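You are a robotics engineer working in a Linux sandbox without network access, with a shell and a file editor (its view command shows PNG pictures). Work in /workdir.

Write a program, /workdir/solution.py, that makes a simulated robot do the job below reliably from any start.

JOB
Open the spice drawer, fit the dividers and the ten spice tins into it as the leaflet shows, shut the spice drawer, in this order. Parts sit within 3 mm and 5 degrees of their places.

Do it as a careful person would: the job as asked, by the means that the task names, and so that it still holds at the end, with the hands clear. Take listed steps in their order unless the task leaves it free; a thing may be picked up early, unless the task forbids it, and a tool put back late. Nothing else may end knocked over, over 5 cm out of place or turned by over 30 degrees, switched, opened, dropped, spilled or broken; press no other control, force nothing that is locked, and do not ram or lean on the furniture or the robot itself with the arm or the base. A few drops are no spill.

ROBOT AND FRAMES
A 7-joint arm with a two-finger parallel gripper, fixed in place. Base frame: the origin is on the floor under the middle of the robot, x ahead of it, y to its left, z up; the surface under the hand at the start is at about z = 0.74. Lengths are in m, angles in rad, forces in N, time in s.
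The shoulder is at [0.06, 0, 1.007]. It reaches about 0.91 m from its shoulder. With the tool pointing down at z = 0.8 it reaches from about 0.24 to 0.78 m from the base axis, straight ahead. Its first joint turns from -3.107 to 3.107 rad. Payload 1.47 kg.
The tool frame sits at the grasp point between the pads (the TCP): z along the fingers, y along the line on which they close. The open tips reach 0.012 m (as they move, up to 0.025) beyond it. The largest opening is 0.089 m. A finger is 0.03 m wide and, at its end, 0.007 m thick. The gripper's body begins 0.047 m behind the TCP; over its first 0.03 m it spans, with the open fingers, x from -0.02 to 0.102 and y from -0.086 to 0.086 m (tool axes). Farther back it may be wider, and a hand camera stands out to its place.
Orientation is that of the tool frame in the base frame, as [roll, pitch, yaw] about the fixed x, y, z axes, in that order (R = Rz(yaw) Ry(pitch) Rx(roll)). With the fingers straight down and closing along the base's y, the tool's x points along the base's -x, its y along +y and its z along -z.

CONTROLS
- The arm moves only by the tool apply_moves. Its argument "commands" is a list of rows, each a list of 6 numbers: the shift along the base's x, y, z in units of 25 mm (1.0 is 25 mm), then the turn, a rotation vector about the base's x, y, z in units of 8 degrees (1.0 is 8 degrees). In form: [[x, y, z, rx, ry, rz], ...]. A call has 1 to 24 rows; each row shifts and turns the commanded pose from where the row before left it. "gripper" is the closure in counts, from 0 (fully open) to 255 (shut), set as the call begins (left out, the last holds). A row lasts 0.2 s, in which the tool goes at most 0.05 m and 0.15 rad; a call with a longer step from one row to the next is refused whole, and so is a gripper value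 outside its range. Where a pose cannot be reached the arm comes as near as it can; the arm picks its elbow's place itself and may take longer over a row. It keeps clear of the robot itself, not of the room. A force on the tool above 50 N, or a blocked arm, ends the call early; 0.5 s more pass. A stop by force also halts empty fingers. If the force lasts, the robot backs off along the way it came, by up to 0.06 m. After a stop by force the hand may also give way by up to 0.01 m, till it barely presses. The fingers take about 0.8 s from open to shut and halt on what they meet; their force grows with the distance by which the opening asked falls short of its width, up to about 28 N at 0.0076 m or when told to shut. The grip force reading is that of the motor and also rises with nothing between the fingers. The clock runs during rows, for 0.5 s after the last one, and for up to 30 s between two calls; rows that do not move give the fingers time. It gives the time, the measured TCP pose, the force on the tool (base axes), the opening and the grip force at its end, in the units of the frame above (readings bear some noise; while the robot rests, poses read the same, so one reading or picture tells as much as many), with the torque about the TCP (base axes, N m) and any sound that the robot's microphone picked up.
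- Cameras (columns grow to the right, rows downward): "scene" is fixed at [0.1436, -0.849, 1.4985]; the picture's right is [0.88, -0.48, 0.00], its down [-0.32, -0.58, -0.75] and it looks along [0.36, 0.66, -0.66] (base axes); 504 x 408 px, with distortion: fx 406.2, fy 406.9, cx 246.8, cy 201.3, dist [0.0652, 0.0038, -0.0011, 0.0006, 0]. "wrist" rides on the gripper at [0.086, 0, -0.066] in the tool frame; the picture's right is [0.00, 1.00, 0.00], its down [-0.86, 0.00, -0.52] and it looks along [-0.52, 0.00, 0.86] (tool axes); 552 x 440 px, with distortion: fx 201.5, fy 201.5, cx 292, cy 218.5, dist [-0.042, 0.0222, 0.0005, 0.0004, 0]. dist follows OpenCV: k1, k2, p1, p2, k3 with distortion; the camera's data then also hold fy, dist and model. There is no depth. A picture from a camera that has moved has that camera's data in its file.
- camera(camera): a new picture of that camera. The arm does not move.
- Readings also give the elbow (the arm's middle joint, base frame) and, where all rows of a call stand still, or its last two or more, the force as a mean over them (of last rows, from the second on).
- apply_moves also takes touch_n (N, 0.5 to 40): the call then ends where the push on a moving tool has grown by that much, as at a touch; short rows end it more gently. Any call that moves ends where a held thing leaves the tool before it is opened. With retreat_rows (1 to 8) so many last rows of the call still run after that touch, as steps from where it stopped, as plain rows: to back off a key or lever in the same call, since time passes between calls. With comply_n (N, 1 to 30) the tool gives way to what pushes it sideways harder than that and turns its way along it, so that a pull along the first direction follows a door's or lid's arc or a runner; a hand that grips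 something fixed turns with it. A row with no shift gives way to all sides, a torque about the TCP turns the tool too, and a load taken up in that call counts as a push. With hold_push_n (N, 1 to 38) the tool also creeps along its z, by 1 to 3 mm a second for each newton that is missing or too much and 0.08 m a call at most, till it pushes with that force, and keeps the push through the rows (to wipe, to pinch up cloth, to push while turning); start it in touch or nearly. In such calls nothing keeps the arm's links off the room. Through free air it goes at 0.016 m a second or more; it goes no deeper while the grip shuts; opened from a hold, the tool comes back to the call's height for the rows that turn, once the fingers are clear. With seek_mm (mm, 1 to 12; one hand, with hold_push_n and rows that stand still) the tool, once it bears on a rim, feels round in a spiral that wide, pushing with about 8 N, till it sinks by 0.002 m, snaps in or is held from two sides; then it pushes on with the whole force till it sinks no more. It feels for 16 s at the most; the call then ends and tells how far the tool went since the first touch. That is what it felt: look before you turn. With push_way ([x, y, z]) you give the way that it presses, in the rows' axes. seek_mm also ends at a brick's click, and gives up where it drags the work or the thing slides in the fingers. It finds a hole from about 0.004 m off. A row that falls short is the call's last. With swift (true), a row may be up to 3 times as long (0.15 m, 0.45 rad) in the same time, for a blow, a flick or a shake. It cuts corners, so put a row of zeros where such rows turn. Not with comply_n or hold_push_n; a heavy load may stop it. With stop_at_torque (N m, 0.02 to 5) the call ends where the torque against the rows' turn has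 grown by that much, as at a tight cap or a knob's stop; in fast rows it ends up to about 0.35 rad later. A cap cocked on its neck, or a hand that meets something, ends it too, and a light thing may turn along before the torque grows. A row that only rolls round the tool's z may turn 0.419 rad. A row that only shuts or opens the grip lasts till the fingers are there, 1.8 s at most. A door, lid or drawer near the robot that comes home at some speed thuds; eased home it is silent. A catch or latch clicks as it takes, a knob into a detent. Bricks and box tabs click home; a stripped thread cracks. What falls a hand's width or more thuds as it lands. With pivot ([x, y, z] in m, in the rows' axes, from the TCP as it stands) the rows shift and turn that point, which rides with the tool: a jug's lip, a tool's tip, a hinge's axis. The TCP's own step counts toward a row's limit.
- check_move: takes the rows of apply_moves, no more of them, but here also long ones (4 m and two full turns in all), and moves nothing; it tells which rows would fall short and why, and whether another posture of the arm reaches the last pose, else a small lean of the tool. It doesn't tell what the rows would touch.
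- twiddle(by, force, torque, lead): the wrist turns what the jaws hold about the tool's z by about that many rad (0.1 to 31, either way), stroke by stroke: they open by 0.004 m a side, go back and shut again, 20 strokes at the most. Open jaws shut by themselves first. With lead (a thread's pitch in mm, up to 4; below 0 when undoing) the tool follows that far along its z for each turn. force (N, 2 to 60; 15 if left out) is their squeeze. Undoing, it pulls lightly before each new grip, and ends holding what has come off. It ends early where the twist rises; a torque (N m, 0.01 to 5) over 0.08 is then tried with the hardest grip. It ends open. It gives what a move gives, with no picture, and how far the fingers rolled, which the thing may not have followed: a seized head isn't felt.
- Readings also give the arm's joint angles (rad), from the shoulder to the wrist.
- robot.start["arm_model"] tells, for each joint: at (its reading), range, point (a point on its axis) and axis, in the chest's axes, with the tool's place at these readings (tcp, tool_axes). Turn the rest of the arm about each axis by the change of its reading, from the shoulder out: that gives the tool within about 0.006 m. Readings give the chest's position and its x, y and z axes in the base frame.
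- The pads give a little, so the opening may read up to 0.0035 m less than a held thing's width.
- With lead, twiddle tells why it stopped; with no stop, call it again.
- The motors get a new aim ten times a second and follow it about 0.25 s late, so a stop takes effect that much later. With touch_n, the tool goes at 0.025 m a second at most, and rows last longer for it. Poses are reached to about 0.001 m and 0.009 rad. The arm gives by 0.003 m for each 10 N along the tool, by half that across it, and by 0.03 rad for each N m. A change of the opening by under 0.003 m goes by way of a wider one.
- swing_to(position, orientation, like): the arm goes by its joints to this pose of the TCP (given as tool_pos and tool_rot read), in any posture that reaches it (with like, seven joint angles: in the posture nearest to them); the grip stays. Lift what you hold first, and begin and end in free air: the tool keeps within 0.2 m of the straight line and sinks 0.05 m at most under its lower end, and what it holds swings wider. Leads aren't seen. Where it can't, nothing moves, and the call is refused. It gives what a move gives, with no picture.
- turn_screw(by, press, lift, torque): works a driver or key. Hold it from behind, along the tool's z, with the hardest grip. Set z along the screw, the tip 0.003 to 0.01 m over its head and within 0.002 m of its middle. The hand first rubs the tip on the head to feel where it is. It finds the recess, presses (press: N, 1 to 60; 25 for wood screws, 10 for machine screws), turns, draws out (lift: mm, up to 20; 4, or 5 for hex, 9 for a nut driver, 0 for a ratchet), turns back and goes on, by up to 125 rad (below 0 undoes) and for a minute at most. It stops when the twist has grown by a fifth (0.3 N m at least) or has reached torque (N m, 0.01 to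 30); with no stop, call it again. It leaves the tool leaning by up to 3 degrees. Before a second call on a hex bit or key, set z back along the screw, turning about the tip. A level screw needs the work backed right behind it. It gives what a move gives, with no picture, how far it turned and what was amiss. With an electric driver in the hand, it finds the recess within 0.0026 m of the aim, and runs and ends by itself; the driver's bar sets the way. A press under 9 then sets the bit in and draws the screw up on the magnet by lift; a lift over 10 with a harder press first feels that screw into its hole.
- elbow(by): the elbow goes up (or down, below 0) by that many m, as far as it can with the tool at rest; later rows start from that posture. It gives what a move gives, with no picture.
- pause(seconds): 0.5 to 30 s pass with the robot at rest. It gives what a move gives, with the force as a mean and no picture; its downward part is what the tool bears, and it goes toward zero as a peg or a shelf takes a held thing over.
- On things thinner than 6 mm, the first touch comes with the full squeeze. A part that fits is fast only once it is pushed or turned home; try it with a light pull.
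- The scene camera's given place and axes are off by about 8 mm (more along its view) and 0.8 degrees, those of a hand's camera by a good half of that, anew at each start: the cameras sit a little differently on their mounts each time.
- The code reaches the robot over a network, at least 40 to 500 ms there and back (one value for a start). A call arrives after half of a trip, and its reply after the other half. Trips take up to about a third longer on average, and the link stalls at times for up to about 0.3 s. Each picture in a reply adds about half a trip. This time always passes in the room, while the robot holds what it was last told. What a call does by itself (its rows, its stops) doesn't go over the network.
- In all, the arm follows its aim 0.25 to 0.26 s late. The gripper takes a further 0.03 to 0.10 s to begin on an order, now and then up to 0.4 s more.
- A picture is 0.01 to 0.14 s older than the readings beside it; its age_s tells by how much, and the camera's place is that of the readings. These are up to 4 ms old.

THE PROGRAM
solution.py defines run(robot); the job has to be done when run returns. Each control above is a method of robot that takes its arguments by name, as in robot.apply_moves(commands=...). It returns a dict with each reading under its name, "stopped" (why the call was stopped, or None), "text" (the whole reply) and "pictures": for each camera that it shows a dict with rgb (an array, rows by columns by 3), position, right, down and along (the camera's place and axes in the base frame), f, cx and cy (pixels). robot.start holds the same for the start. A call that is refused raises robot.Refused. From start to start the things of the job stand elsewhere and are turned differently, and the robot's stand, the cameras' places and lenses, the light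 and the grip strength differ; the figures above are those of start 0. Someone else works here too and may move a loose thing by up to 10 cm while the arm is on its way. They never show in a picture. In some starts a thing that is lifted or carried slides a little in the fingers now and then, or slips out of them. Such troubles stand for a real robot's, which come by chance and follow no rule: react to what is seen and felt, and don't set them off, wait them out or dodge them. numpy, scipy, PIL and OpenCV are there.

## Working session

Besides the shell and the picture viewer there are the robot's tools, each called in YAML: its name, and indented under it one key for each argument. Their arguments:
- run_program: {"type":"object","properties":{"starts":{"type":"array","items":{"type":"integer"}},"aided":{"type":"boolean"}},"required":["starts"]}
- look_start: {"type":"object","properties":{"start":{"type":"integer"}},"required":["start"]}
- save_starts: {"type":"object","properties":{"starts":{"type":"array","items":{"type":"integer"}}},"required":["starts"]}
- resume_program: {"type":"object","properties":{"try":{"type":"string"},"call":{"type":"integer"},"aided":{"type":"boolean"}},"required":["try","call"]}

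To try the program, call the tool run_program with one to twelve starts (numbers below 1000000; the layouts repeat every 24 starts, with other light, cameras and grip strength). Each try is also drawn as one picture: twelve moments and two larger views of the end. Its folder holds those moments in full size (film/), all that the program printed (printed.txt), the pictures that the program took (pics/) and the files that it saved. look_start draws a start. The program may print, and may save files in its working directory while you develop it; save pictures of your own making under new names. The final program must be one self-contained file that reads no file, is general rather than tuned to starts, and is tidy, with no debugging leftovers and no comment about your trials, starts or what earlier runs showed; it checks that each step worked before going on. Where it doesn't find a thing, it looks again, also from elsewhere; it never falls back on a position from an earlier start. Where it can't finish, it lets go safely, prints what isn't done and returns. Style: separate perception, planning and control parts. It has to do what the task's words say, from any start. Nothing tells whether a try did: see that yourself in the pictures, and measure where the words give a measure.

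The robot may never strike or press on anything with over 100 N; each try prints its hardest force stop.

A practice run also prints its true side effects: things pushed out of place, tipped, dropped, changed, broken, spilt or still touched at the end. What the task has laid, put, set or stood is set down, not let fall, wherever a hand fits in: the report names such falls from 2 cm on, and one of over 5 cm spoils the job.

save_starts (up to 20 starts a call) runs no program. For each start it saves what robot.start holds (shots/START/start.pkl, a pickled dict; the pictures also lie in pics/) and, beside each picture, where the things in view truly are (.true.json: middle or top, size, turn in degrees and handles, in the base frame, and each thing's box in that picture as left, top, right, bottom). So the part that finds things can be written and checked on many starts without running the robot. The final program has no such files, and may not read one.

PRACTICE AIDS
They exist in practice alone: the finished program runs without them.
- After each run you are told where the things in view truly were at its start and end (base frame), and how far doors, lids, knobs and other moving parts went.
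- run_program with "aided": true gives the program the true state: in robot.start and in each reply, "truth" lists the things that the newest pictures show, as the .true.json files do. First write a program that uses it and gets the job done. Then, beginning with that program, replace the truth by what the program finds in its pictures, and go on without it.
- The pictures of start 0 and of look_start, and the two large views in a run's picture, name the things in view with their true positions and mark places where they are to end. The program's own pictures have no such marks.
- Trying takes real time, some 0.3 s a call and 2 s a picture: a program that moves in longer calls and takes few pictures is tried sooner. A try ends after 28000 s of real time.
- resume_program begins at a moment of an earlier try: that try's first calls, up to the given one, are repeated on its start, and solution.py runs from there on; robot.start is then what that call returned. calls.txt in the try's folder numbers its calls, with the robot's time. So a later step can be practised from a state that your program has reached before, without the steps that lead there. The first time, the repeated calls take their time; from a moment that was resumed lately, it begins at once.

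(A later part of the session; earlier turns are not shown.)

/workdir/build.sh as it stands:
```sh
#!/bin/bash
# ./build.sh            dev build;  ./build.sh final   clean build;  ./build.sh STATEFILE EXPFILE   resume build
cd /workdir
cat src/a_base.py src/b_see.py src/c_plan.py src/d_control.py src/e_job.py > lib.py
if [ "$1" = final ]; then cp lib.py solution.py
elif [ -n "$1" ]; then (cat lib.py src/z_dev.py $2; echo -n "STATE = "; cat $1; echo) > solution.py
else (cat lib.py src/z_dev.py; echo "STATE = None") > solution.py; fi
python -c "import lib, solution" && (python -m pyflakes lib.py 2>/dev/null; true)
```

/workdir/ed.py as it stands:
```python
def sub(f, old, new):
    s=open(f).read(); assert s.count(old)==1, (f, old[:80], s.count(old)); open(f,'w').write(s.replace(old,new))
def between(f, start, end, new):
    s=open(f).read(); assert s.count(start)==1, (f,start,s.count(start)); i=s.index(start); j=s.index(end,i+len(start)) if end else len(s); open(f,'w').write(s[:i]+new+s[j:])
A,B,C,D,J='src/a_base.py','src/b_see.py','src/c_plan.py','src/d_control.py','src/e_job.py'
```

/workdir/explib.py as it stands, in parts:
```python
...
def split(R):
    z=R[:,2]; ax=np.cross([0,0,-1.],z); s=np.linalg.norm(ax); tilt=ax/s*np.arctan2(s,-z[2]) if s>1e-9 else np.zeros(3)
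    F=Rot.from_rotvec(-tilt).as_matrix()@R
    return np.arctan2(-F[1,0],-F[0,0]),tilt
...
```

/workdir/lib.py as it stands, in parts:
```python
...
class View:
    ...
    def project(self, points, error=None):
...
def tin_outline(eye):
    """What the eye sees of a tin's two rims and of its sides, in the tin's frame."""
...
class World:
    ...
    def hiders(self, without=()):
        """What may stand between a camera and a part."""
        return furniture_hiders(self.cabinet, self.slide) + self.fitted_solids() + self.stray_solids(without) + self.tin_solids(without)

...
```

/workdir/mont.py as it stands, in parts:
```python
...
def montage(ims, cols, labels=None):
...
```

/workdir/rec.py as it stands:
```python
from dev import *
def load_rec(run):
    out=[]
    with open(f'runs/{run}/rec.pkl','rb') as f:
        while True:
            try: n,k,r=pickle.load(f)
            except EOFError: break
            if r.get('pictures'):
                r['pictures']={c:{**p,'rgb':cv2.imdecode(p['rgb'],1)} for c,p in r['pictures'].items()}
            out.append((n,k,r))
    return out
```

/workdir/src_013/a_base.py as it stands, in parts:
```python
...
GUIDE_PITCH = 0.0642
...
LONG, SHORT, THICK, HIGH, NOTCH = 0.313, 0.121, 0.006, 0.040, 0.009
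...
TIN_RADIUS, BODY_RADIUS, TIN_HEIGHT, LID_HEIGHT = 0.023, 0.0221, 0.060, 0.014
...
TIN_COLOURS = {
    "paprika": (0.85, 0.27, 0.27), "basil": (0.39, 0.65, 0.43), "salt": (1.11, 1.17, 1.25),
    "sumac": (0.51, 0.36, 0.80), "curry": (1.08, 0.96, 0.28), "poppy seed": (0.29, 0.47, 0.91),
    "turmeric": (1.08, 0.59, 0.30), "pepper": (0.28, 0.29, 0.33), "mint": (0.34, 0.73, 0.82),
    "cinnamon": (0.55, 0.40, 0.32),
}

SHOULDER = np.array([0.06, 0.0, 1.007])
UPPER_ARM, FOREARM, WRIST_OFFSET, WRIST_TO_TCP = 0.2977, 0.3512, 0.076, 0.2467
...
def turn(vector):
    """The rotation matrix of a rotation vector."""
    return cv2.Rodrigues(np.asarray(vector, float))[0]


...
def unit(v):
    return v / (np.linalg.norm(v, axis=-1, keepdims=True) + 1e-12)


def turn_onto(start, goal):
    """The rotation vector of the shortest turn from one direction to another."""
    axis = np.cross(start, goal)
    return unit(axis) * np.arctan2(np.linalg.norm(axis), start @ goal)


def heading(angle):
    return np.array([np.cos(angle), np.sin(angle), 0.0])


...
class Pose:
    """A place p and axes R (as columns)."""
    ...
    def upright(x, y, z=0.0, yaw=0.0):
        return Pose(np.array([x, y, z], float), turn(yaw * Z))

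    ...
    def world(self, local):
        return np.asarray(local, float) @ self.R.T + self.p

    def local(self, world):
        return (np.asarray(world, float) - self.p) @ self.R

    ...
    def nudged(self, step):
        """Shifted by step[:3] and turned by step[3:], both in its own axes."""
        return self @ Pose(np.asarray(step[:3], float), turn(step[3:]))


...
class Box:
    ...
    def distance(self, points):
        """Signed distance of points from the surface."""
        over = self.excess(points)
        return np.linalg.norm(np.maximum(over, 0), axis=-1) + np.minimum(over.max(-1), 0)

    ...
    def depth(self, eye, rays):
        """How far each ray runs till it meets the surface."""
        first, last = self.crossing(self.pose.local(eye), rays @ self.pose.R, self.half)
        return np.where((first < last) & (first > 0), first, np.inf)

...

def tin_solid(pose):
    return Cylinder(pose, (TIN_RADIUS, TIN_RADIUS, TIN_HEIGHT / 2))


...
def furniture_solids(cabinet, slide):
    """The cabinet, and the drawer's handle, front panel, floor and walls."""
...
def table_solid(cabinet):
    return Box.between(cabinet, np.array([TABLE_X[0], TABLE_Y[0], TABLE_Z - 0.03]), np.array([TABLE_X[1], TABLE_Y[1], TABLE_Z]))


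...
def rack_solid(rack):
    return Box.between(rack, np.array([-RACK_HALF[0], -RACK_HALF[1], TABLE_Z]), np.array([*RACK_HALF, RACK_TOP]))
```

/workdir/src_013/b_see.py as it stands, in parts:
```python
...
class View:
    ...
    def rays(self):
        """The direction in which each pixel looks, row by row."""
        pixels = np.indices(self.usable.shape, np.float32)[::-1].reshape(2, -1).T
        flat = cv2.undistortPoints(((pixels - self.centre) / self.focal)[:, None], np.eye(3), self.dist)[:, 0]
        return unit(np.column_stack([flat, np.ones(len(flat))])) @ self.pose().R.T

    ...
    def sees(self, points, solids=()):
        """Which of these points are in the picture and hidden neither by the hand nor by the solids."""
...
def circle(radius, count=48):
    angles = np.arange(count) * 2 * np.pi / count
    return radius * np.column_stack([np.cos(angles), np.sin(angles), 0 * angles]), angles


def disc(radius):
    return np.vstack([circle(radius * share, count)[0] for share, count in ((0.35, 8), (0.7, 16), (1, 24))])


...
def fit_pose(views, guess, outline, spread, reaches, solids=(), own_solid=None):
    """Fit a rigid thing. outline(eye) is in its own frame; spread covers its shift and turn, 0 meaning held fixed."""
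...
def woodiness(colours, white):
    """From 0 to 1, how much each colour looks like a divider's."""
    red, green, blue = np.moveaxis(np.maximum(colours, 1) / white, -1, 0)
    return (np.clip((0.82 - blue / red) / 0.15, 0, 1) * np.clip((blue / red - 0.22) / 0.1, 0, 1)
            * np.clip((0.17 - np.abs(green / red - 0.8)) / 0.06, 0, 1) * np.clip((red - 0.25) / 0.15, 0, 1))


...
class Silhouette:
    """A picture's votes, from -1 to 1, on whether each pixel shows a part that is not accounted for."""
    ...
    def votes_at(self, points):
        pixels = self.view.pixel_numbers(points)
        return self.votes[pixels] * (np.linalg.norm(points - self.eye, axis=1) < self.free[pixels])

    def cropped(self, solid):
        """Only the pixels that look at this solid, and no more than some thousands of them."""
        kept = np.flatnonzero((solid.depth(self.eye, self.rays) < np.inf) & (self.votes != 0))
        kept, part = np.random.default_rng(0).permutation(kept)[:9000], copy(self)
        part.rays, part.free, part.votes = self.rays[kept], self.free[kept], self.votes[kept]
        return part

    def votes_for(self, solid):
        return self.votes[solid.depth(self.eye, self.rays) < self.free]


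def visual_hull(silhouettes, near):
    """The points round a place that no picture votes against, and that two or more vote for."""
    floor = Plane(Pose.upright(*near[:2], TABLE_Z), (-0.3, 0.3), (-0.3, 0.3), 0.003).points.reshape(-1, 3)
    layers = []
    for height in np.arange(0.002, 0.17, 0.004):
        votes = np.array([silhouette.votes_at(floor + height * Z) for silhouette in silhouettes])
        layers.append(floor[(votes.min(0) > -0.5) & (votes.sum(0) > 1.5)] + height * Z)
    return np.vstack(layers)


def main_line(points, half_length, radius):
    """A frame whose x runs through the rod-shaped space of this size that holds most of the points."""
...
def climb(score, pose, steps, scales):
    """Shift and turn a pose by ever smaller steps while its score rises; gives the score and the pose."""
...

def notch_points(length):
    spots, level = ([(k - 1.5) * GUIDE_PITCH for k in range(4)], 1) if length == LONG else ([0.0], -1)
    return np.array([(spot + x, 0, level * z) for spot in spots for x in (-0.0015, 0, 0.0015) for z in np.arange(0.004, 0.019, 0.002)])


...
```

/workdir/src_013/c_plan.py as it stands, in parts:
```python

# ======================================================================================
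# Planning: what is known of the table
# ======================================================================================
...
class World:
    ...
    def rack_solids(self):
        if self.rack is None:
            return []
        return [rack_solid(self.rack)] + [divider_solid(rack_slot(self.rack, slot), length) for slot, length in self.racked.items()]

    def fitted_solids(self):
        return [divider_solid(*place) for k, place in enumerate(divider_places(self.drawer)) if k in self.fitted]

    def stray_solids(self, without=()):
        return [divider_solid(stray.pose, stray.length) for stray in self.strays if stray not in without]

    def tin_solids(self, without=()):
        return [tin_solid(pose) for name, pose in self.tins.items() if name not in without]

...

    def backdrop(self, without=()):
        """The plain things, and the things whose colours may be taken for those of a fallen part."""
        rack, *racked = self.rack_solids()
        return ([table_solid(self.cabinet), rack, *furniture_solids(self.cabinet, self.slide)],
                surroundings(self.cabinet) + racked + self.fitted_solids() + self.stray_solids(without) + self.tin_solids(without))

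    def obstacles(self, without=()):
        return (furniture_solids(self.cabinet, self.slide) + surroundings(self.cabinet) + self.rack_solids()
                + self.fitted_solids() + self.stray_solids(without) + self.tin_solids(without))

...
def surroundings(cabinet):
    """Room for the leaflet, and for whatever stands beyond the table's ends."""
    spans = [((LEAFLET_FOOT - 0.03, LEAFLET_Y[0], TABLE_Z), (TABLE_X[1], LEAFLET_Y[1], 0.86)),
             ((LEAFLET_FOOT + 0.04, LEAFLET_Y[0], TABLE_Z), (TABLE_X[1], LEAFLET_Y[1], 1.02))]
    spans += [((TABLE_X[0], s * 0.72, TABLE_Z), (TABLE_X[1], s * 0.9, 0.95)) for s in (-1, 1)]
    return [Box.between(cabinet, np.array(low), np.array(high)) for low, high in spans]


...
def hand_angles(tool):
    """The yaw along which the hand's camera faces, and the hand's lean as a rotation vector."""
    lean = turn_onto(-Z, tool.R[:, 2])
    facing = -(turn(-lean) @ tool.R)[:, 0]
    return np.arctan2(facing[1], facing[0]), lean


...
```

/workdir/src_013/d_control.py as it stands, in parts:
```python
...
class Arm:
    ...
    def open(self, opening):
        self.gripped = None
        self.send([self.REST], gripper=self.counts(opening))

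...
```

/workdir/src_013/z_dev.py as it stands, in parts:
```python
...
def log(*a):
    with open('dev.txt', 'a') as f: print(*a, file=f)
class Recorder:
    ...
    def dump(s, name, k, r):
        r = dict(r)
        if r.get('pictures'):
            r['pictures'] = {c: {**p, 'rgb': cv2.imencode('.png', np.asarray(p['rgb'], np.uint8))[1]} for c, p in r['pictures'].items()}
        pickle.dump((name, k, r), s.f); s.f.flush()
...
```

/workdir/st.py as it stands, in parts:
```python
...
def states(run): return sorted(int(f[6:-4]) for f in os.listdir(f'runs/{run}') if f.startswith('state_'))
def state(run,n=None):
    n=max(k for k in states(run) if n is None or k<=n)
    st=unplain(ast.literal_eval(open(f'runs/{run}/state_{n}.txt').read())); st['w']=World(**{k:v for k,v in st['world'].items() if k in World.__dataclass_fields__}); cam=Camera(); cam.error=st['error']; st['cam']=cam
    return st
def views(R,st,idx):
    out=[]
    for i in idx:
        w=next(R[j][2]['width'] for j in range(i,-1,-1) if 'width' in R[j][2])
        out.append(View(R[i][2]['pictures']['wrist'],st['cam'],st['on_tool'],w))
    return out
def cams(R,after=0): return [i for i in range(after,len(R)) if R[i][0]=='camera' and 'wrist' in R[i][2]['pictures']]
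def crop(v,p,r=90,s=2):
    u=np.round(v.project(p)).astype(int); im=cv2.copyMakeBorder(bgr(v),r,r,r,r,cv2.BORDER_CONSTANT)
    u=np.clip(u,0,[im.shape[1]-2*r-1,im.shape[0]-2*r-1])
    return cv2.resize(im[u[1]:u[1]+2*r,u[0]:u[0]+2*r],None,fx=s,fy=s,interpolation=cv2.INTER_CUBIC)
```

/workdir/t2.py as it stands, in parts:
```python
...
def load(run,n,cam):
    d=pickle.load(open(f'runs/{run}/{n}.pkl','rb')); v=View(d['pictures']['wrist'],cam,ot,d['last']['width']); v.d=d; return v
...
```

View /workdir/o.png

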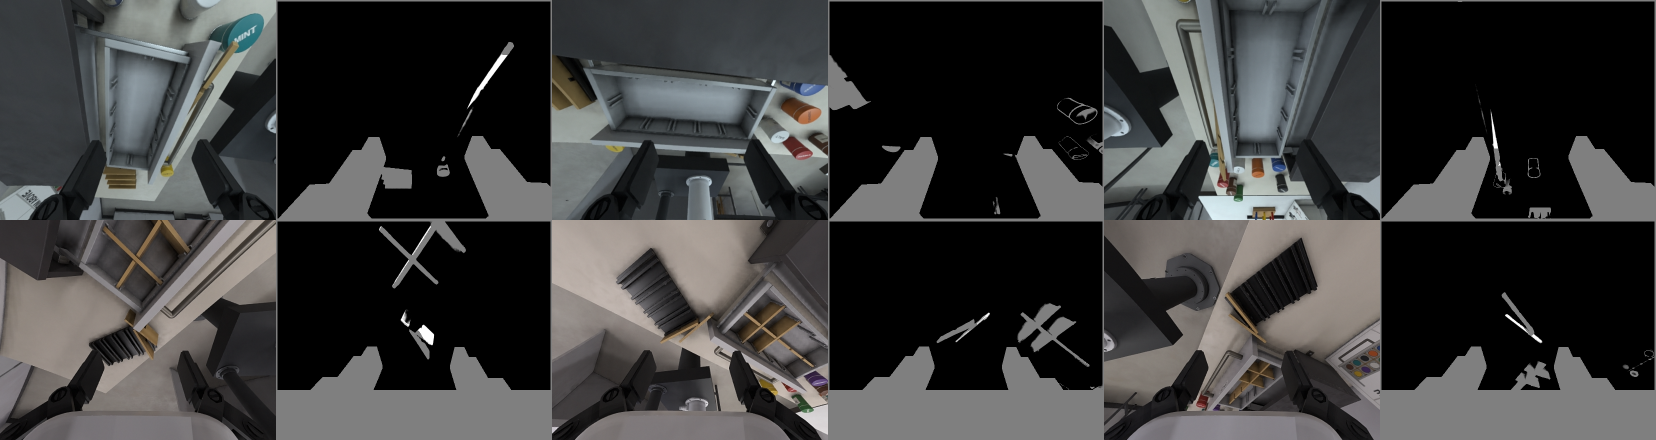

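```bash
cd /workdir && cat > t58.py <<'E'
from st import *
from collections import defaultdict
C=defaultdict(list)
for run in ('013_start10','013_start21','012_start24','012_start32','012_start47','012_start28','013_start2'):
    R=load_rec(run)
    for n in states(run)[::3]:
        st=state(run,n); w=st['w']; I=cams(R,n+1)[:1]
        if not I or len(w.tins)<10: continue
        v=views(R,st,I)[0]; rays=v.rays()
        named=[('table',table_solid(w.cabinet)),('rack',rack_solid(w.rack))]+list(zip(['case','handle','panel','floor']+['wall']*8,furniture_solids(w.cabinet,w.slide)))+[('wood',s) for s in w.rack_solids()[1:]+w.fitted_solids()]+[(k,tin_solid(p)) for k,p in w.tins.items()]
        d=np.array([s.depth(v.eye,rays) for _,s in named]); lab=np.where(d.min(0)<0.35,d.argmin(0),-1).reshape(v.usable.shape)
        for k,(name,_) in enumerate(named):
            m=ndimage.binary_erosion((lab==k)&(v.usable>0),iterations=2)
            if m.sum()>30: C[name].append((v.rgb[m]/w.white)[np.random.permutation(m.sum())[:300]])
C={k:np.vstack(c) for k,c in C.items()}; pickle.dump(C,open('colours.pkl','wb'))
for k,c in C.items():
    l=np.log(c+0.02); ch=np.column_stack([l[:,0]-l[:,1],l[:,2]-l[:,1]])
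    print(f'{k:11}',len(c),'bright',np.percentile(c.mean(1),[5,25,50,75,95]),'r/g',np.percentile(ch[:,0],[10,50,90]),'b/g',np.percentile(ch[:,1],[10,50,90]), (lambda t:(round(np.mean(t),2),np.round(np.log((t[0]+.02)/(t[1]+.02)),2),np.round(np.log((t[2]+.02)/(t[1]+.02)),2)))(TIN_COLOURS[k]) if k in TIN_COLOURS else '')
E
python t58.py | sed 's/np.float64//g; s/  */ /g'
```

```text
table 13800 bright [0.42 0.82 1.02 1.14 1.3 ] r/g [-0.03 -0.01 0.01] b/g [-0.02 0. 0.03] 
case 8571 bright [0.14 0.27 0.34 0.41 0.62] r/g [-0.03 -0. 0.03] b/g [-0.01 0.05 0.09] 
handle 5477 bright [0.33 0.41 0.58 0.75 1.13] r/g [-0.05 -0.01 0.03] b/g [-0.04 0.01 0.11] 
wall 27380 bright [0.23 0.37 0.51 0.73 0.97] r/g [-0.05 -0.02 0.03] b/g [-0.03 0.05 0.08] 
turmeric 6413 bright [0.36 0.48 0.59 0.69 0.88] r/g [0.28 0.54 0.62] b/g [-0.88 -0.53 -0.17] ((0.66), (0.59), (-0.65))
poppy seed 4510 bright [0.29 0.42 0.56 0.67 0.97] r/g [-0.55 -0.29 -0.03] b/g [0.04 0.51 0.66] ((0.56), (-0.46), (0.64))
rack 3600 bright [0.02 0.07 0.14 0.27 0.71] r/g [-0.06 -0.01 0.16] b/g [-0.18 0.05 0.11] 
panel 9648 bright [0.29 0.46 0.58 0.88 1.14] r/g [-0.04 -0.01 0.03] b/g [0.01 0.05 0.08] 
floor 10085 bright [0.2 0.31 0.41 0.49 0.66] r/g [-0.03 0. 0.05] b/g [-0.07 -0. 0.06] 
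wood 29656 bright [0.18 0.3 0.41 0.64 0.82] r/g [0.12 0.17 0.24] b/g [-0.47 -0.36 -0.23] 
salt 3300 bright [0.48 0.67 1.11 1.25 1.36] r/g [-0.06 -0.05 -0. ] b/g [0.01 0.06 0.07] ((1.18), (-0.05), (0.07))
sumac 5142 bright [0.21 0.34 0.52 0.6 0.89] r/g [0.04 0.28 0.44] b/g [0.21 0.65 0.88] ((0.56), (0.33), (0.77))
cinnamon 8025 bright [0.23 0.32 0.42 0.55 1.07] r/g [0.02 0.24 0.34] b/g [-0.27 -0.15 0. ] ((0.42), (0.31), (-0.21))
paprika 3110 bright [0.27 0.37 0.45 0.55 0.83] r/g [0.1 0.73 1.07] b/g [-0.08 -0.01 0.05] ((0.46), (1.1), (0.0))
curry 5700 bright [0.28 0.45 0.66 0.78 1.05] r/g [0.05 0.12 0.16] b/g [-1.45 -0.94 -0.27] ((0.77), (0.12), (-1.18))
mint 5959 bright [0.17 0.34 0.48 0.64 0.9 ] r/g [-1.03 -0.6 -0.09] b/g [-0.01 0.07 0.11] ((0.63), (-0.73), (0.11))
basil 2400 bright [0.17 0.28 0.41 0.52 0.82] r/g [-0.68 -0.43 -0.05] b/g [-0.55 -0.38 -0.05] ((0.49), (-0.49), (-0.4))
pepper 4940 bright [0.13 0.21 0.27 0.44 0.83] r/g [-0.06 -0.01 0.05] b/g [-0.05 0.02 0.1 ] ((0.3), (-0.03), (0.12))
```

```bash
cd /workdir && cat > p1.py <<'E'
from ed import *
between(B,'def notch_points(length):','# ======================================================================================\n# Perception: the leaflet','''def match_silhouettes(silhouettes, solid_at, starts, steps):
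    """From several starts, the poses at which a solid gathers the most votes, the best first, and a function giving its votes."""
    region = Box(starts[0], 1.6 * np.maximum(solid_at(starts[0]).half, HIGH * 0.6))
    crops = [silhouette.cropped(region) for silhouette in silhouettes]

    def votes(pose):
        return np.concatenate([crop.votes_for(solid_at(pose)) for crop in crops])

    matches = [climb(lambda pose: votes(pose).sum(), start, steps, (0.008, 0.004, 0.002, 0.001, 0.0005)) for start in starts]
    return [pose for _, pose in sorted(matches, key=lambda pair: -pair[0])], votes


def levelled(pose, axes):
    """The pose turned till the steepest of these of its axes stands vertical, if that takes only a little."""
    swing = min((turn_onto(s * pose.R[:, k], Z) for k in axes for s in (1, -1)), key=np.linalg.norm)
    return Pose(pose.p, turn(swing) @ pose.R) if np.linalg.norm(swing) < 0.13 else pose


def notch_points(length):
    spots, level = ([(k - 1.5) * GUIDE_PITCH for k in range(4)], 1) if length == LONG else ([0.0], -1)
    return np.array([(spot + x, 0, level * z) for spot in spots for x in (-0.0015, 0, 0.0015) for z in np.arange(0.004, 0.019, 0.002)])


def locate_fallen_divider(views, near, length, white, backdrop):
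    """The pose of a divider that lies somewhere near a point, or None, and whether that is more than a glimpse."""
    silhouettes = [Silhouette(view, woodiness(cv2.GaussianBlur(view.rgb, (0, 0), 0.6), white), *backdrop) for view in views]
    hull = visual_hull(silhouettes, near)
    if len(hull) < 30:
        return None, False
    rough = main_line(hull, length / 2, HIGH * 0.6)
    starts = [rough.nudged((0, 0, 0, roll, 0, 0)) for roll in np.radians(np.arange(0, 180, 30))]
    steps = np.diag([1, 1, 1, 2 / HIGH, 2 / length, 2 / length])
    (pose, *_), votes = match_silhouettes(silhouettes, partial(divider_solid, length=length), starts, steps)
    if votes(pose).sum() < 0.45 * max(len(votes(pose)), 300):
        return rough, False
    score, level = climb(lambda pose: votes(pose).sum(), levelled(pose, (1, 2)), steps[:3], (0.001, 0.0005))
    pose = level if score > 0.96 * votes(pose).sum() else pose
    return min((pose, pose.nudged((0, 0, 0, np.pi, 0, 0))), key=lambda way: np.mean(
        [silhouette.votes_at(way.world(notch_points(length))) for silhouette in silhouettes]) - 0.6 * way.R[2, 2]), True


def tin_likeness(colours, name):
    """From 0 to 1, how much each relative colour looks like a tin's, in light or in shade."""
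    def hue(colour):
        return np.log((colour[..., ::2] + 0.02) / (colour[..., 1:2] + 0.02))

    colours, own = np.maximum(colours, 0.01), np.array(TIN_COLOURS[name])
    light, depth = colours.mean(-1), np.clip(hue(colours) @ hue(own) / (hue(own) @ hue(own)), 0.6, 1.3)
    miss = np.linalg.norm(hue(colours) - depth[..., None] * hue(own), axis=-1) / (0.025 / light + 0.2 * depth * np.linalg.norm(hue(own)))
    return np.clip(2.5 - 2 * miss, 0, 1) * np.clip((1.6 - light / own.mean()) / 0.3, 0, 1) * np.clip((light / own.mean() - 0.2) / 0.2, 0, 1)


def lid_evidence(views, pose, name, white, solids):
    """How clearly the seam and the colour of the end that z points to mark it as the lid."""
    seams, ends = [0.0], []
    for view in views:
        eye, rim = pose.local(view.eye), circle(TIN_RADIUS - 0.0003)[0]
        rings = pose.world(rim + (TIN_HEIGHT / 2 - LID_HEIGHT + np.arange(-7, 8) * 0.0005)[:, None, None] * Z)
        shown = (unit(eye - rim) * unit(rim)).sum(1) * view.sees(rings[7], solids) > 0.45
        if shown.sum() > 3:
            light = np.median(np.log(view.colours(rings[:, shown]).mean(-1).clip(5)), 1)
            seams.append((light[4:-4] - np.maximum(light[:-8], light[8:])).max())
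        end = pose.world(disc(0.75 * TIN_RADIUS) + TIN_HEIGHT / 2 * Z)
        if unit(eye - TIN_HEIGHT / 2 * Z)[2] > 0.25:
            ends += list(tin_likeness(view.colours(end) / white, name)[view.sees(end, solids)] - 0.4)
    return 5 * max(seams) + sum(ends) / (len(ends) + 20)


def locate_fallen_tin(views, near, name, white, backdrop, solids):
    """The pose of a tin that stands or lies somewhere near a point, or None, and whether that is more than a glimpse."""
    silhouettes = [Silhouette(view, 0.3 + 0.7 * tin_likeness(cv2.GaussianBlur(view.rgb, (0, 0), 1.0) / white, name), *backdrop) for view in views]
    hull = visual_hull(silhouettes, near)
    if len(hull) < 30:
        return None, False
    rough = Pose.upright(*main_line(hull, TIN_HEIGHT / 2, TIN_RADIUS).p)
    starts = [rough] + [rough.nudged((0, 0, 0, *(tilt * heading(yaw)))) for tilt, count in ((0.8, 4), (np.pi / 2, 8))
                        for yaw in np.arange(4) * 2 * np.pi / count]
    poses, votes = match_silhouettes(silhouettes, tin_solid, starts, np.diag([1, 1, 1, 40, 40, 0])[:5])
    fits = [fit_pose(views, pose.nudged((0, 0, 0, flip, 0, 0)), tin_outline, (0.005, 0.005, 0.005, 0.2, 0.2, 0), (7, 5, 4, 3, 2, 2), solids)
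            for pose in poses[:5] for flip in (0, np.pi)]
    pose, fit = max(fits, key=lambda pair: pair[1].support)
    way = max((pose, pose.nudged((0, 0, 0, np.pi, 0, 0))), key=lambda way: lid_evidence(views, way, name, white, solids) + 0.2 * way.R[2, 2])
    DEBUG[:] = len(hull), fit.support, fit.count, votes(pose).mean(), [lid_evidence(views, q, name, white, solids) for q in (way, way.nudged((0, 0, 0, np.pi, 0, 0)))], silhouettes, poses[0]
    return levelled(way, (2,)), fit.support > 0.55 and fit.count > 100
DEBUG = []


''')
sub(B,"(votes.min(0) > -0.5) & (votes.sum(0) > 1.5)","(votes.min(0) > -0.35) & (votes.sum(0) > 1.5)")
between(C,'    def backdrop(self, without=()):','    def obstacles(self','''    def backdrop(self, without=(), grey=False):
        """The plain things, and the things whose colours may be taken for those of a fallen part, be it grey or not."""
        rack, *racked = self.rack_solids()
        greys, woods = [rack, *furniture_solids(self.cabinet, self.slide)], racked + self.fitted_solids() + self.stray_solids(without)
        return ([table_solid(self.cabinet), *(woods if grey else greys)],
                surroundings(self.cabinet) + self.tin_solids(without) + (greys if grey else woods))

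''')
E
python p1.py && ./build.sh && cat > t59.py <<'E'
# collect tin test cases from look_round triples
from st import *
import re
out=[]
for run in sorted(d for d in os.listdir('runs') if d.startswith('013')):
    L=open(f'runs/{run}/dev.txt').read().split('\n'); R=None
    for i,l in enumerate(L):
        if '> look_round' in l:
            R=R or load_rec(run); n=int(l.split('#')[-1]); S=states(run); st=state(run,min([k for k in S if k>=n and k<n+8] or [n])); w=st['w']
            I=cams(R,n+1)[:3]
            if len(I)<3: continue
            V=views(R,st,I); p=V[1].tool.p+0.05*heading(hand_angles(V[1].tool)[0])-0.17*Z
            T={t['name'][:-4]:t for k in I for t in R[k][2]['truth'] if t['name'].endswith(' tin')}
            now=[t['now'] for t in R[I[0]][2]['truth'] if 'now' in t]
            for name,t in T.items():
                if np.linalg.norm((p-t['centre'])[:2])<0.11: out.append(dict(run=run,n=n,w=w,V=V,p=p,name=name,T=t))
print(len(out),[ (d['name'],d['T']['tilt'],round(d['T']['centre'][2]*1e3)) for d in out]); pickle.dump(out,open('tins13.pkl','wb'))
E
python t59.py
```

```text
40 [('paprika', 90, 762), ('paprika', 90, 762), ('basil', 0, 770), ('curry', 0, 770), ('pepper', 0, 770), ('mint', 0, 770), ('salt', 0, 770), ('paprika', 0, 770), ('poppy seed', 0, 770), ('turmeric', 0, 770), ('cinnamon', 0, 770), ('paprika', 0, 770), ('poppy seed', 0, 770), ('turmeric', 0, 770), ('cinnamon', 0, 770), ('curry', 0, 770), ('mint', 0, 770), ('poppy seed', 0, 770), ('turmeric', 0, 770), ('pepper', 0, 770), ('cinnamon', 0, 770), ('paprika', 0, 770), ('sumac', 0, 770), ('paprika', 0, 770), ('pepper', 0, 770), ('cinnamon', 0, 770), ('cinnamon', 0, 770), ('cinnamon', 0, 770), ('cinnamon', 0, 770), ('cinnamon', 0, 770), ('paprika', 0, 792), ('basil', 0, 792), ('sumac',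 0, 770), ('mint', 0, 770), ('curry', 0, 770), ('turmeric', 0, 770), ('cinnamon', 90, 763), ('cinnamon', 90, 763), ('salt', 0, 770), ('salt', 0, 770)]
```

```bash
cd /workdir && cat > t60.py <<'E'
from st import *
import lib
D=pickle.load(open(sys.argv[3] if len(sys.argv)>3 else 'tins13.pkl','rb'))
for k,d in list(enumerate(D))[int(sys.argv[1])::int(sys.argv[2])]:
    w,name=d['w'],d['name']; t=time.time()
    p,sure=locate_fallen_tin(d['V'],d['p'],name,w.white,w.backdrop([name],name in('salt','pepper')),w.hiders([name])+w.rack_solids())
    if p is None: print(k,name,None); continue
    G=lib.DEBUG
    print(k,name,d['T']['tilt'],round(d['T']['centre'][2]*1e3),sure,(p.p-d['T']['centre'])*1e3,'tilt %.0f'%np.degrees(np.arccos(np.clip(p.R[2,2],-1,1))),'hull',G[0],'sup %.2f'%G[1],G[2],'v %.2f'%G[3],np.array(G[4]),'sil',np.round((G[6].p-d['T']['centre'])*1e3),'%.0fs'%(time.time()-t),flush=True)
E
(python t60.py 0 2 > m1.txt &  python t60.py 1 2 > m2.txt; wait); cat m1.txt m2.txt | sort -n | sed 's/  */ /g' | cut -c1-200
```

```text
0 paprika 90 762 True [-0.25 -0.62 -0.31] tilt 90 hull 2136 sup 0.83 245 v 0.60 [2.42 0.01] sil [-1. -1. -4.] 21s
1 paprika 90 762 True [0.35 0.04 0.57] tilt 90 hull 2599 sup 0.90 280 v 0.67 [2.86 0.04] sil [-1. -0. -3.] 21s
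2 basil 0 770 True [-2.01 1.89 0.14] tilt 0 hull 1915 sup 0.80 278 v 0.55 [0.78 0. ] sil [-2. -1. 1.] 25s
3 curry 0 770 True [-0.01 -0.19 0.27] tilt 0 hull 2098 sup 0.91 297 v 0.57 [0.44 0. ] sil [-2. 1. -3.] 26s
4 pepper 0 770 True [ 0.35 -0.12 0.23] tilt 0 hull 1038 sup 0.85 293 v 0.35 [2.76 0. ] sil [ 0. 0. -4.] 24s
5 mint 0 770 True [ 0.57 0.88 -0.42] tilt 0 hull 2149 sup 0.79 239 v 0.65 [0.88 0.01] sil [-1. 0. -1.] 22s
6 salt 0 770 True [-0.15 -1.05 0.55] tilt 0 hull 23665 sup 0.90 299 v 0.88 [0.53 0. ] sil [-1. 2. 8.] 22s
7 paprika 0 770 True [ 0.06 -0.05 0.46] tilt 0 hull 1325 sup 0.83 299 v 0.33 [1.95 0. ] sil [-1. 6. -5.] 23s
8 poppy seed 0 770 True [-0.04 -0.12 0.19] tilt 0 hull 1644 sup 0.83 288 v 0.55 [1.77 0. ] sil [-2. 1. -2.] 23s
9 turmeric 0 770 True [ 1.08 -0.25 0.38] tilt 0 hull 1700 sup 0.89 298 v 0.48 [0.73 0. ] sil [ 1. 3. -2.] 25s
10 cinnamon 0 770 True [ 0.13 -0.5 0.3 ] tilt 0 hull 1124 sup 0.87 292 v 0.31 [1.66 0.09] sil [ 1. 0. -3.] 22s
11 paprika 0 770 True [-0.5 -0.82 0.29] tilt 0 hull 1316 sup 0.82 298 v 0.38 [1.05 0. ] sil [-0. 4. -4.] 22s
12 poppy seed 0 770 True [-0.2 -0.1 0.02] tilt 0 hull 1924 sup 0.82 295 v 0.61 [2.09 0. ] sil [-1. 1. -3.] 21s
13 turmeric 0 770 True [ 1.06 -0.39 0.2 ] tilt 0 hull 1972 sup 0.84 297 v 0.53 [0.73 0. ] sil [ 2. 1. -2.] 22s
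14 cinnamon 0 770 True [-0.2 -0.83 0.36] tilt 0 hull 1163 sup 0.86 251 v 0.33 [1.71 0.32] sil [ 1. 1. -4.] 22s
15 curry 0 770 True [1.33 0.37 0.57] tilt 0 hull 1964 sup 0.96 248 v 0.56 [0.49 0. ] sil [-2. 2. -2.] 22s
16 mint 0 770 True [ 0.8 -0.46 0.38] tilt 0 hull 1965 sup 0.87 294 v 0.60 [1.21 0. ] sil [-2. -0. -1.] 24s
17 poppy seed 0 770 True [ 0.28 -1.28 0.24] tilt 0 hull 296 sup 0.85 301 v 0.42 [1.26 0.08] sil [-1. 1. -2.] 20s
18 turmeric 0 770 True [ 0.25 -0.64 0.28] tilt 0 hull 2519 sup 0.87 249 v 0.64 [1.05 0. ] sil [-0. 4. 0.] 21s
19 pepper 0 770 True [-0.33 -1.65 0.45] tilt 0 hull 1165 sup 0.80 286 v 0.40 [1.56 0. ] sil [-0. 1. -5.] 21s
20 cinnamon 0 770 True [-0.03 -0.61 0.01] tilt 0 hull 999 sup 0.84 251 v 0.45 [1.59 0. ] sil [-1. 2. -3.] 20s
21 paprika 0 770 True [ 0.61 -8.8 -3.56] tilt 18 hull 615 sup 0.62 213 v 0.23 [0.2 0. ] sil [ 5. -15. -11.] 21s
22 sumac 0 770 True [-0.91 1.54 -0.21] tilt 0 hull 1706 sup 0.81 297 v 0.44 [0.73 0.05] sil [-3. -1. -3.] 20s
23 paprika 0 770 True [-0.27 -0.44 -0.28] tilt 0 hull 1470 sup 0.87 242 v 0.46 [1.14 0. ] sil [-2. 4. -3.] 21s
24 pepper 0 770 False [13.25 9.59 5.19] tilt 78 hull 330 sup 0.48 134 v 0.34 [0.14 0.09] sil [12. 14. -4.] 18s
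25 cinnamon 0 770 True [ 0.51 -0.55 0.47] tilt 0 hull 1490 sup 0.81 301 v 0.38 [1.86 0.08] sil [ 1. -3. -2.] 21s
26 cinnamon 0 770 True [ 0.12 -0.53 -0.42] tilt 0 hull 992 sup 0.79 301 v 0.26 [1.63 0.73] sil [ 0. -1. -3.] 21s
27 cinnamon 0 770 True [ 0.2 -0.59 -0.64] tilt 0 hull 903 sup 0.78 296 v 0.24 [1.53 0.9 ] sil [-1. -2. -4.] 19s
28 cinnamon 0 770 True [ 0.45 0.25 -0.29] tilt 0 hull 1384 sup 0.80 295 v 0.34 [1.46 0. ] sil [ 0. -1. -3.] 20s
29 cinnamon 0 770 True [ 0.27 0.56 -0.1 ] tilt 0 hull 841 sup 0.79 303 v 0.19 [1.28 0.25] sil [-0. -1. -3.] 19s
30 paprika 0 792 True [ 0.84 -1.2 0.38] tilt 0 hull 736 sup 0.84 200 v 0.28 [1.98 0. ] sil [ 1. -6. 2.] 21s
31 basil 0 792 False [ -1.72 1.76 -40.68] tilt 79 hull 226 sup 0.59 66 v 0.19 [0.69 0.61] sil [ -1. 0. -44.] 20s
32 sumac 0 770 True [ 0.06 0.5 -0.29] tilt 0 hull 1997 sup 0.82 294 v 0.58 [1.16 0. ] sil [-1. 3. -4.] 22s
33 mint 0 770 True [-0.72 0.18 -0.04] tilt 0 hull 1752 sup 0.84 290 v 0.61 [1.44 0. ] sil [-0. 1. -2.] 24s
34 curry 0 770 True [ 0.46 -0.35 -0.42] tilt 0 hull 2232 sup 0.84 298 v 0.56 [0.45 0. ] sil [-2. 2. -3.] 23s
35 turmeric 0 770 True [ 0.67 -0.62 0.26] tilt 0 hull 2126 sup 0.81 299 v 0.60 [0.62 0. ] sil [-0. 1. -3.] 24s
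36 cinnamon 90 763 True [ 0.18 -0.1 0.06] tilt 94 hull 486 sup 0.75 267 v 0.05 [ 1.76 -0.04] sil [ -7. 12. -18.] 23s
37 cinnamon 90 763 True [ 0.64 -0.26 0.49] tilt 94 hull 387 sup 0.80 224 v 0.05 [ 1.29 -0.04] sil [ -7. 12. -18.] 24s
38 salt 0 770 True [-0.16 0.45 0.58] tilt 0 hull 5414 sup 0.89 295 v 0.94 [0.53 0.03] sil [-0. 0. 3.] 26s
39 salt 0 770 True [-0.28 0.45 0.46] tilt 0 hull 5320 sup 0.91 286 v 0.94 [0.55 0. ] sil [-0. 0. 3.] 25s
```

```bash
cd /workdir && cat > t61.py <<'E'
from st import *
import lib
D=pickle.load(open(sys.argv[1],'rb')); ims=[]
for k in map(int,sys.argv[2:]):
    d=D[k]; w,name=d['w'],d['name']
    p,sure=locate_fallen_tin(d['V'],d['p'],name,w.white,w.backdrop([name],name in('salt','pepper')),w.hiders([name])+w.rack_solids())
    c=np.array(d['T']['centre'])
    for v,s in zip(d['V'],lib.DEBUG[5]):
        a=copy(v); a.rgb=v.rgb.copy()
        if p is not None:
            P=p.world(tin_outline(p.local(v.eye))[0]); u=np.round(v.project(P)).astype(int).clip(0,[551,439]); a.rgb[u[:,1],u[:,0]]=(0,255,0)
        b=copy(v); b.rgb=np.repeat(((s.votes.reshape(v.usable.shape)+1)*127)[...,None],3,2)
        ims+=[crop(a,c,64,1.8),crop(b,c,64,1.8)]
cv2.imwrite('o.png',montage(ims,6))
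E
python t61.py tins13.pkl 21 24 31
```

```text
(no output)
```

View /workdir/o.png

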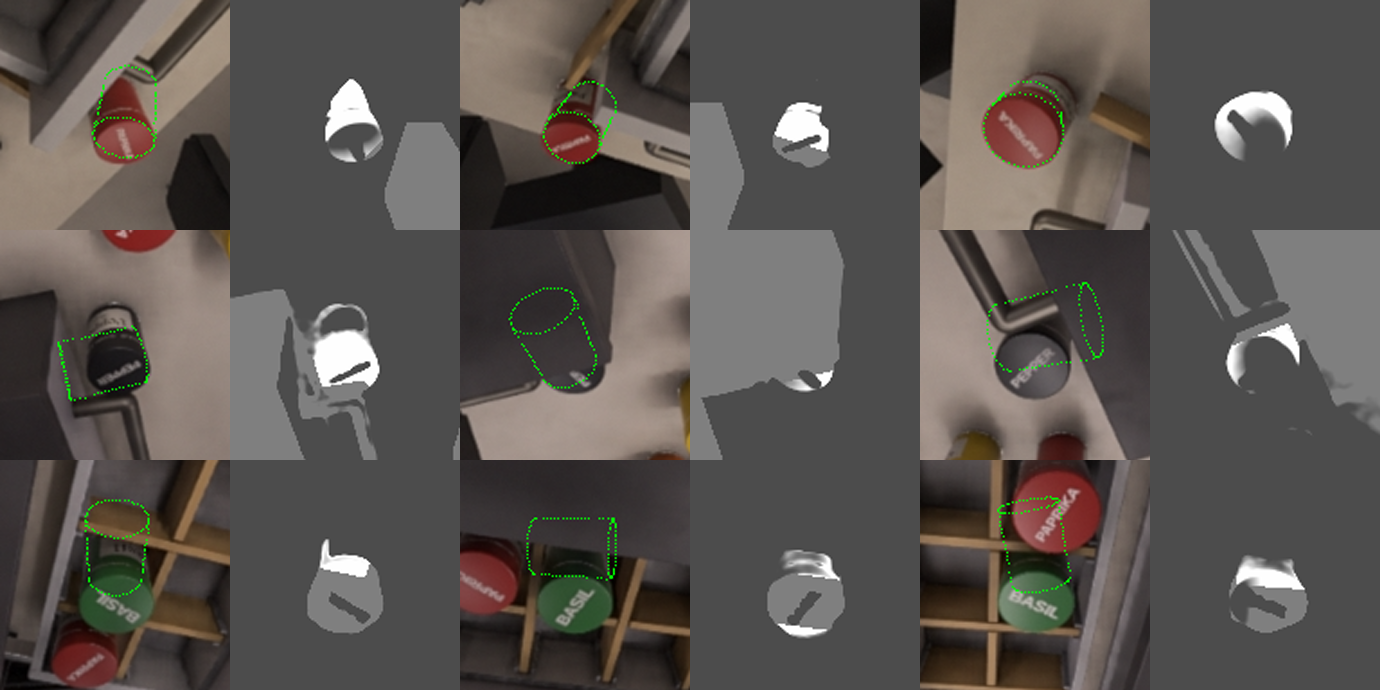

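```bash
cd /workdir && cat > t62.py <<'E'
from st import *
C=pickle.load(open('colours.pkl','rb'))
def tin_likeness(colours, name, low=0.35, top=2.1, k=0.17):
    def hue(colour):
        return np.log((colour[..., ::2] + 0.02) / (colour[..., 1:2] + 0.02))
    colours, own = np.maximum(colours, 0.01), np.array(TIN_COLOURS[name])
    size=np.linalg.norm(hue(own)); light = colours.mean(-1)
    depth = np.clip(hue(colours) @ hue(own) / size, max(low*size,0.075), 1.3*size)
    miss = np.linalg.norm(hue(colours) - depth[..., None] * hue(own)/size, axis=-1) / (0.02 / light + k * depth)
    return np.clip(2.5 - 2 * miss, 0, 1) * np.clip((top - light / own.mean()) / 0.3, 0, 1) * np.clip((light / own.mean() - 0.2) / 0.2, 0, 1)
keys=['table','case','wall','floor','rack','wood']
print(' '*11,keys)
for name in TIN_COLOURS:
    print(f'{name:11} own %.2f'%(tin_likeness(C[name],name)>0.3).mean(),np.array([(tin_likeness(C[k],name)>0.3).mean() for k in keys]),{k:round(float((tin_likeness(C[k],name)>0.3).mean()),2) for k in TIN_COLOURS if k!=name and (tin_likeness(C[k],name)>0.3).mean()>0.03})
E
python t62.py
```

```text
            ['table', 'case', 'wall', 'floor', 'rack', 'wood']
paprika     own 0.81 [0. 0. 0. 0. 0. 0.] {}
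basil       own 0.83 [0. 0. 0. 0. 0. 0.] {}
salt        own 0.81 [0.08 0.39 0.56 0.32 0.13 0.01] {'poppy seed': 0.03, 'pepper': 0.3}
sumac       own 0.88 [0. 0. 0. 0. 0. 0.] {}
curry       own 0.88 [0.   0.   0.   0.   0.   0.14] {}
poppy seed  own 0.84 [0.   0.   0.   0.   0.01 0.  ] {}
turmeric    own 0.82 [0.   0.   0.   0.   0.02 0.57] {'cinnamon': 0.56}
pepper      own 0.67 [0.03 0.84 0.37 0.39 0.58 0.02] {'salt': 0.09, 'poppy seed': 0.03}
mint        own 0.78 [0. 0. 0. 0. 0. 0.] {}
cinnamon    own 0.81 [0.03 0.08 0.07 0.23 0.08 0.07] {'paprika': 0.03, 'turmeric': 0.23, 'pepper': 0.27}
```

```bash
cd /workdir && cat > t62.py <<'E'
from st import *
C=pickle.load(open('colours.pkl','rb'))
def tin_likeness(colours, name):
    def hue(colour):
        return np.log((colour[..., ::2] + 0.02) / (colour[..., 1:2] + 0.02))
    colours, own = np.maximum(colours, 0.01), np.array(TIN_COLOURS[name])
    size, light = np.linalg.norm(hue(own)), colours.mean(-1) / own.mean()
    depth = np.clip(hue(colours) @ hue(own) / size, np.maximum(0.65 * size / np.maximum(light, 1) ** 1.5, 0.08), 1.3 * size)
    miss = np.linalg.norm(hue(colours) - depth[..., None] * hue(own) / size, axis=-1) / (0.02 / colours.mean(-1) + 0.17 * depth)
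    return np.clip(2.5 - 2 * miss, 0, 1) * np.clip(7 - light / 0.3, 0, 1) * np.clip(light / 0.2 - 1, 0, 1)
keys=['table','case','wall','floor','rack','wood']
print(' '*11,keys)
for name in TIN_COLOURS:
    print(f'{name:11} own %.2f'%(tin_likeness(C[name],name)>0.3).mean(),np.array([(tin_likeness(C[k],name)>0.3).mean() for k in keys]),{k:round(float((tin_likeness(C[k],name)>0.3).mean()),2) for k in TIN_COLOURS if k!=name and (tin_likeness(C[k],name)>0.3).mean()>0.03})
E
python t62.py
```

```text
            ['table', 'case', 'wall', 'floor', 'rack', 'wood']
paprika     own 0.72 [0. 0. 0. 0. 0. 0.] {}
basil       own 0.78 [0. 0. 0. 0. 0. 0.] {}
salt        own 0.79 [0.08 0.37 0.55 0.3  0.13 0.01] {'poppy seed': 0.03, 'pepper': 0.3}
sumac       own 0.82 [0. 0. 0. 0. 0. 0.] {}
curry       own 0.80 [0. 0. 0. 0. 0. 0.] {}
poppy seed  own 0.77 [0. 0. 0. 0. 0. 0.] {}
turmeric    own 0.77 [0.   0.   0.   0.   0.   0.16] {'cinnamon': 0.13}
pepper      own 0.64 [0.03 0.83 0.35 0.36 0.58 0.02] {'salt': 0.08, 'poppy seed': 0.03}
mint        own 0.71 [0. 0. 0. 0. 0. 0.] {}
cinnamon    own 0.78 [0.   0.01 0.01 0.03 0.02 0.06] {'turmeric': 0.22, 'pepper': 0.04}
```

```bash
cd /workdir && cat > p2.py <<'E'
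from ed import *
between(B,'    colours, own = np.maximum(colours, 0.01), np.array(TIN_COLOURS[name])','def lid_evidence','''    colours, own = np.maximum(colours, 0.01), np.array(TIN_COLOURS[name])
    size, light = np.linalg.norm(hue(own)), colours.mean(-1) / own.mean()
    depth = np.clip(hue(colours) @ hue(own) / size, np.maximum(0.65 * size / np.maximum(light, 1) ** 1.5, 0.08), 1.3 * size)
    miss = np.linalg.norm(hue(colours) - depth[..., None] * hue(own) / size, axis=-1) / (0.02 / colours.mean(-1) + 0.17 * depth)
    return np.clip(2.5 - 2 * miss, 0, 1) * np.clip(7 - light / 0.3, 0, 1) * np.clip(light / 0.2 - 1, 0, 1)


''')
between(B,'def match_silhouettes','def levelled','''def votes_near(silhouettes, solid_at, region, pixels):
    """A function that gives the votes for a solid at any pose within a region."""
    crops = [silhouette.cropped(region, pixels) for silhouette in silhouettes]
    return lambda pose: np.concatenate([crop.votes_for(solid_at(pose)) for crop in crops])


''')
sub(B,'''    def cropped(self, solid):
        """Only the pixels that look at this solid, and no more than some thousands of them."""''','''    def cropped(self, solid, pixels):
        """Only the pixels that look at this solid, and no more than so many."""''')
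sub(B,'permutation(kept)[:9000]','permutation(kept)[:pixels]')
between(B,'    starts = [rough.nudged((0, 0, 0, roll, 0, 0)) for roll in np.radians(np.arange(0, 180, 30))]','    if votes(pose).sum() < 0.45','''    votes = votes_near(silhouettes, partial(divider_solid, length=length), Box(rough, (0.8 * length, HIGH, HIGH)), 9000)
    steps = np.diag([1, 1, 1, 2 / HIGH, 2 / length, 2 / length])
    _, pose = max((climb(lambda pose: votes(pose).sum(), rough.nudged((0, 0, 0, roll, 0, 0)), steps, (0.008, 0.004, 0.002, 0.001, 0.0005))
                   for roll in np.radians(np.arange(0, 180, 30))), key=lambda pair: pair[0])
''')
between(B,'    starts = [rough] + [rough.nudged','    pose, fit = max(fits','''    votes = votes_near(silhouettes, tin_solid, Box(rough, [TIN_HEIGHT] * 3), 2000)
    around = [solid for solid in solids if solid.distance(rough.p) < TIN_HEIGHT]

    def score(pose):
        return votes(pose).sum() - 2e4 * max(0.02 - clearance(pose.p, around), 0)

    tilts = [0 * Z] + [tilt * heading(k * step) for tilt, step in ((0.8, np.pi / 2), (np.pi / 2, np.pi / 4)) for k in range(4)]
    matches = [climb(score, rough.nudged((0, 0, 0, *tilt)), np.diag([1, 1, 1, 40, 40, 0])[:5], (0.008, 0.004, 0.002)) for tilt in tilts]
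    fits = [fit_pose(views, pose.nudged((0, 0, 0, flip, 0, 0)), tin_outline, (0.005, 0.005, 0.005, 0.2, 0.2, 0), (8, 6, 4, 3, 2, 2), solids)
            for _, pose in sorted(matches, key=lambda pair: -pair[0])[:6] for flip in (0, np.pi)]
''')
sub(B,'pose, fit = max(fits, key=lambda pair: pair[1].support)\n    way','pose, fit = max(fits, key=lambda pair: pair[1].support * pair[1].count / (pair[1].count + 40))\n    way')
sub(B,'silhouettes, poses[0]','silhouettes, max(matches,key=lambda m:m[0])[1]')
sub(B,'fit.support > 0.55 and fit.count > 100','fit.support > 0.66 and fit.count > 100')
sub(A,'def tin_solid(pose):','''def clearance(points, solids):
    """How far each point is from the nearest of the solids."""
    return reduce(np.minimum, (solid.distance(points) for solid in solids), np.inf)


def tin_solid(pose):''')
between(C,'    def backdrop(self, without=(), grey=False):','    def obstacles(self','''    def backdrop(self, part):
        """The plain things, and the things whose colours may be taken for those of a fallen divider or tin."""
        rack, *racked = self.rack_solids()
        greys, woods = [rack, *furniture_solids(self.cabinet, self.slide)], racked + self.fitted_solids() + self.stray_solids([part])
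        alike = woods if isinstance(part, Stray) else greys if part in GREY_TINS else []
        return ([table_solid(self.cabinet), *(solid for solid in greys + woods if solid not in alike)],
                alike + surroundings(self.cabinet) + self.tin_solids([part]))

''')
sub(A,'''    "cinnamon": (0.55, 0.40, 0.32),
}
''','''    "cinnamon": (0.55, 0.40, 0.32),
}
GREY_TINS = ("salt", "pepper")
''')
E
python p2.py && ./build.sh && sed -i "s/w.backdrop(\[name\],name in('salt','pepper'))/w.backdrop(name)/; s/w.hiders(\[name\])+w.rack_solids()/w.hiders([name])+w.rack_solids()+[table_solid(w.cabinet)]/" t60.py t61.py && (python t60.py 0 2 > m1.txt &  python t60.py 1 2 > m2.txt; wait); cat m1.txt m2.txt | sort -n | sed 's/  */ /g' | cut -c1-200 | awk '$1==21||$1==24||$1==31||$1==0||$1>35||/False|None/||!/tilt 0/'
```

```text
0 paprika 90 762 True [0.04 0.09 0.49] tilt 93 hull 2771 sup 0.89 220 v 0.69 [2.42 0.01] sil [-2. -1. -2.] 20s
1 paprika 90 762 True [0.31 0.02 0.58] tilt 90 hull 2666 sup 0.92 280 v 0.67 [2.85 0.01] sil [ 0. -0. -1.] 19s
21 paprika 0 770 True [ 0.33 -0.01 0.51] tilt 0 hull 1890 sup 0.82 257 v 0.49 [1.63 0. ] sil [ 3. -6. 5.] 15s
24 pepper 0 770 False [1.15 4.95 0.4 ] tilt 19 hull 773 sup 0.65 164 v 0.46 [0.27 0.08] sil [13. 5. 15.] 16s
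31 basil 0 792 True [-0.01 -0.35 0.66] tilt 0 hull 1491 sup 0.86 244 v 0.49 [2.16 0. ] sil [-2. 3. 3.] 15s
36 cinnamon 90 763 True [ 0.25 -0.21 0.27] tilt 94 hull 489 sup 0.73 263 v 0.10 [ 1.74 -0.05] sil [-3. 6. -3.] 16s
37 cinnamon 90 763 True [ 0.59 -0.28 0.45] tilt 94 hull 582 sup 0.79 250 v 0.09 [0.87 0.37] sil [-11. 7. -3.] 17s
38 salt 0 770 True [-0.14 0.46 0.57] tilt 0 hull 2725 sup 0.88 294 v 0.65 [0.53 0. ] sil [-1. -0. 0.] 10s
39 salt 0 770 True [-0.4 0.5 0.46] tilt 0 hull 2634 sup 0.89 288 v 0.61 [0.57 0.03] sil [-1. 1. 2.] 16s
```

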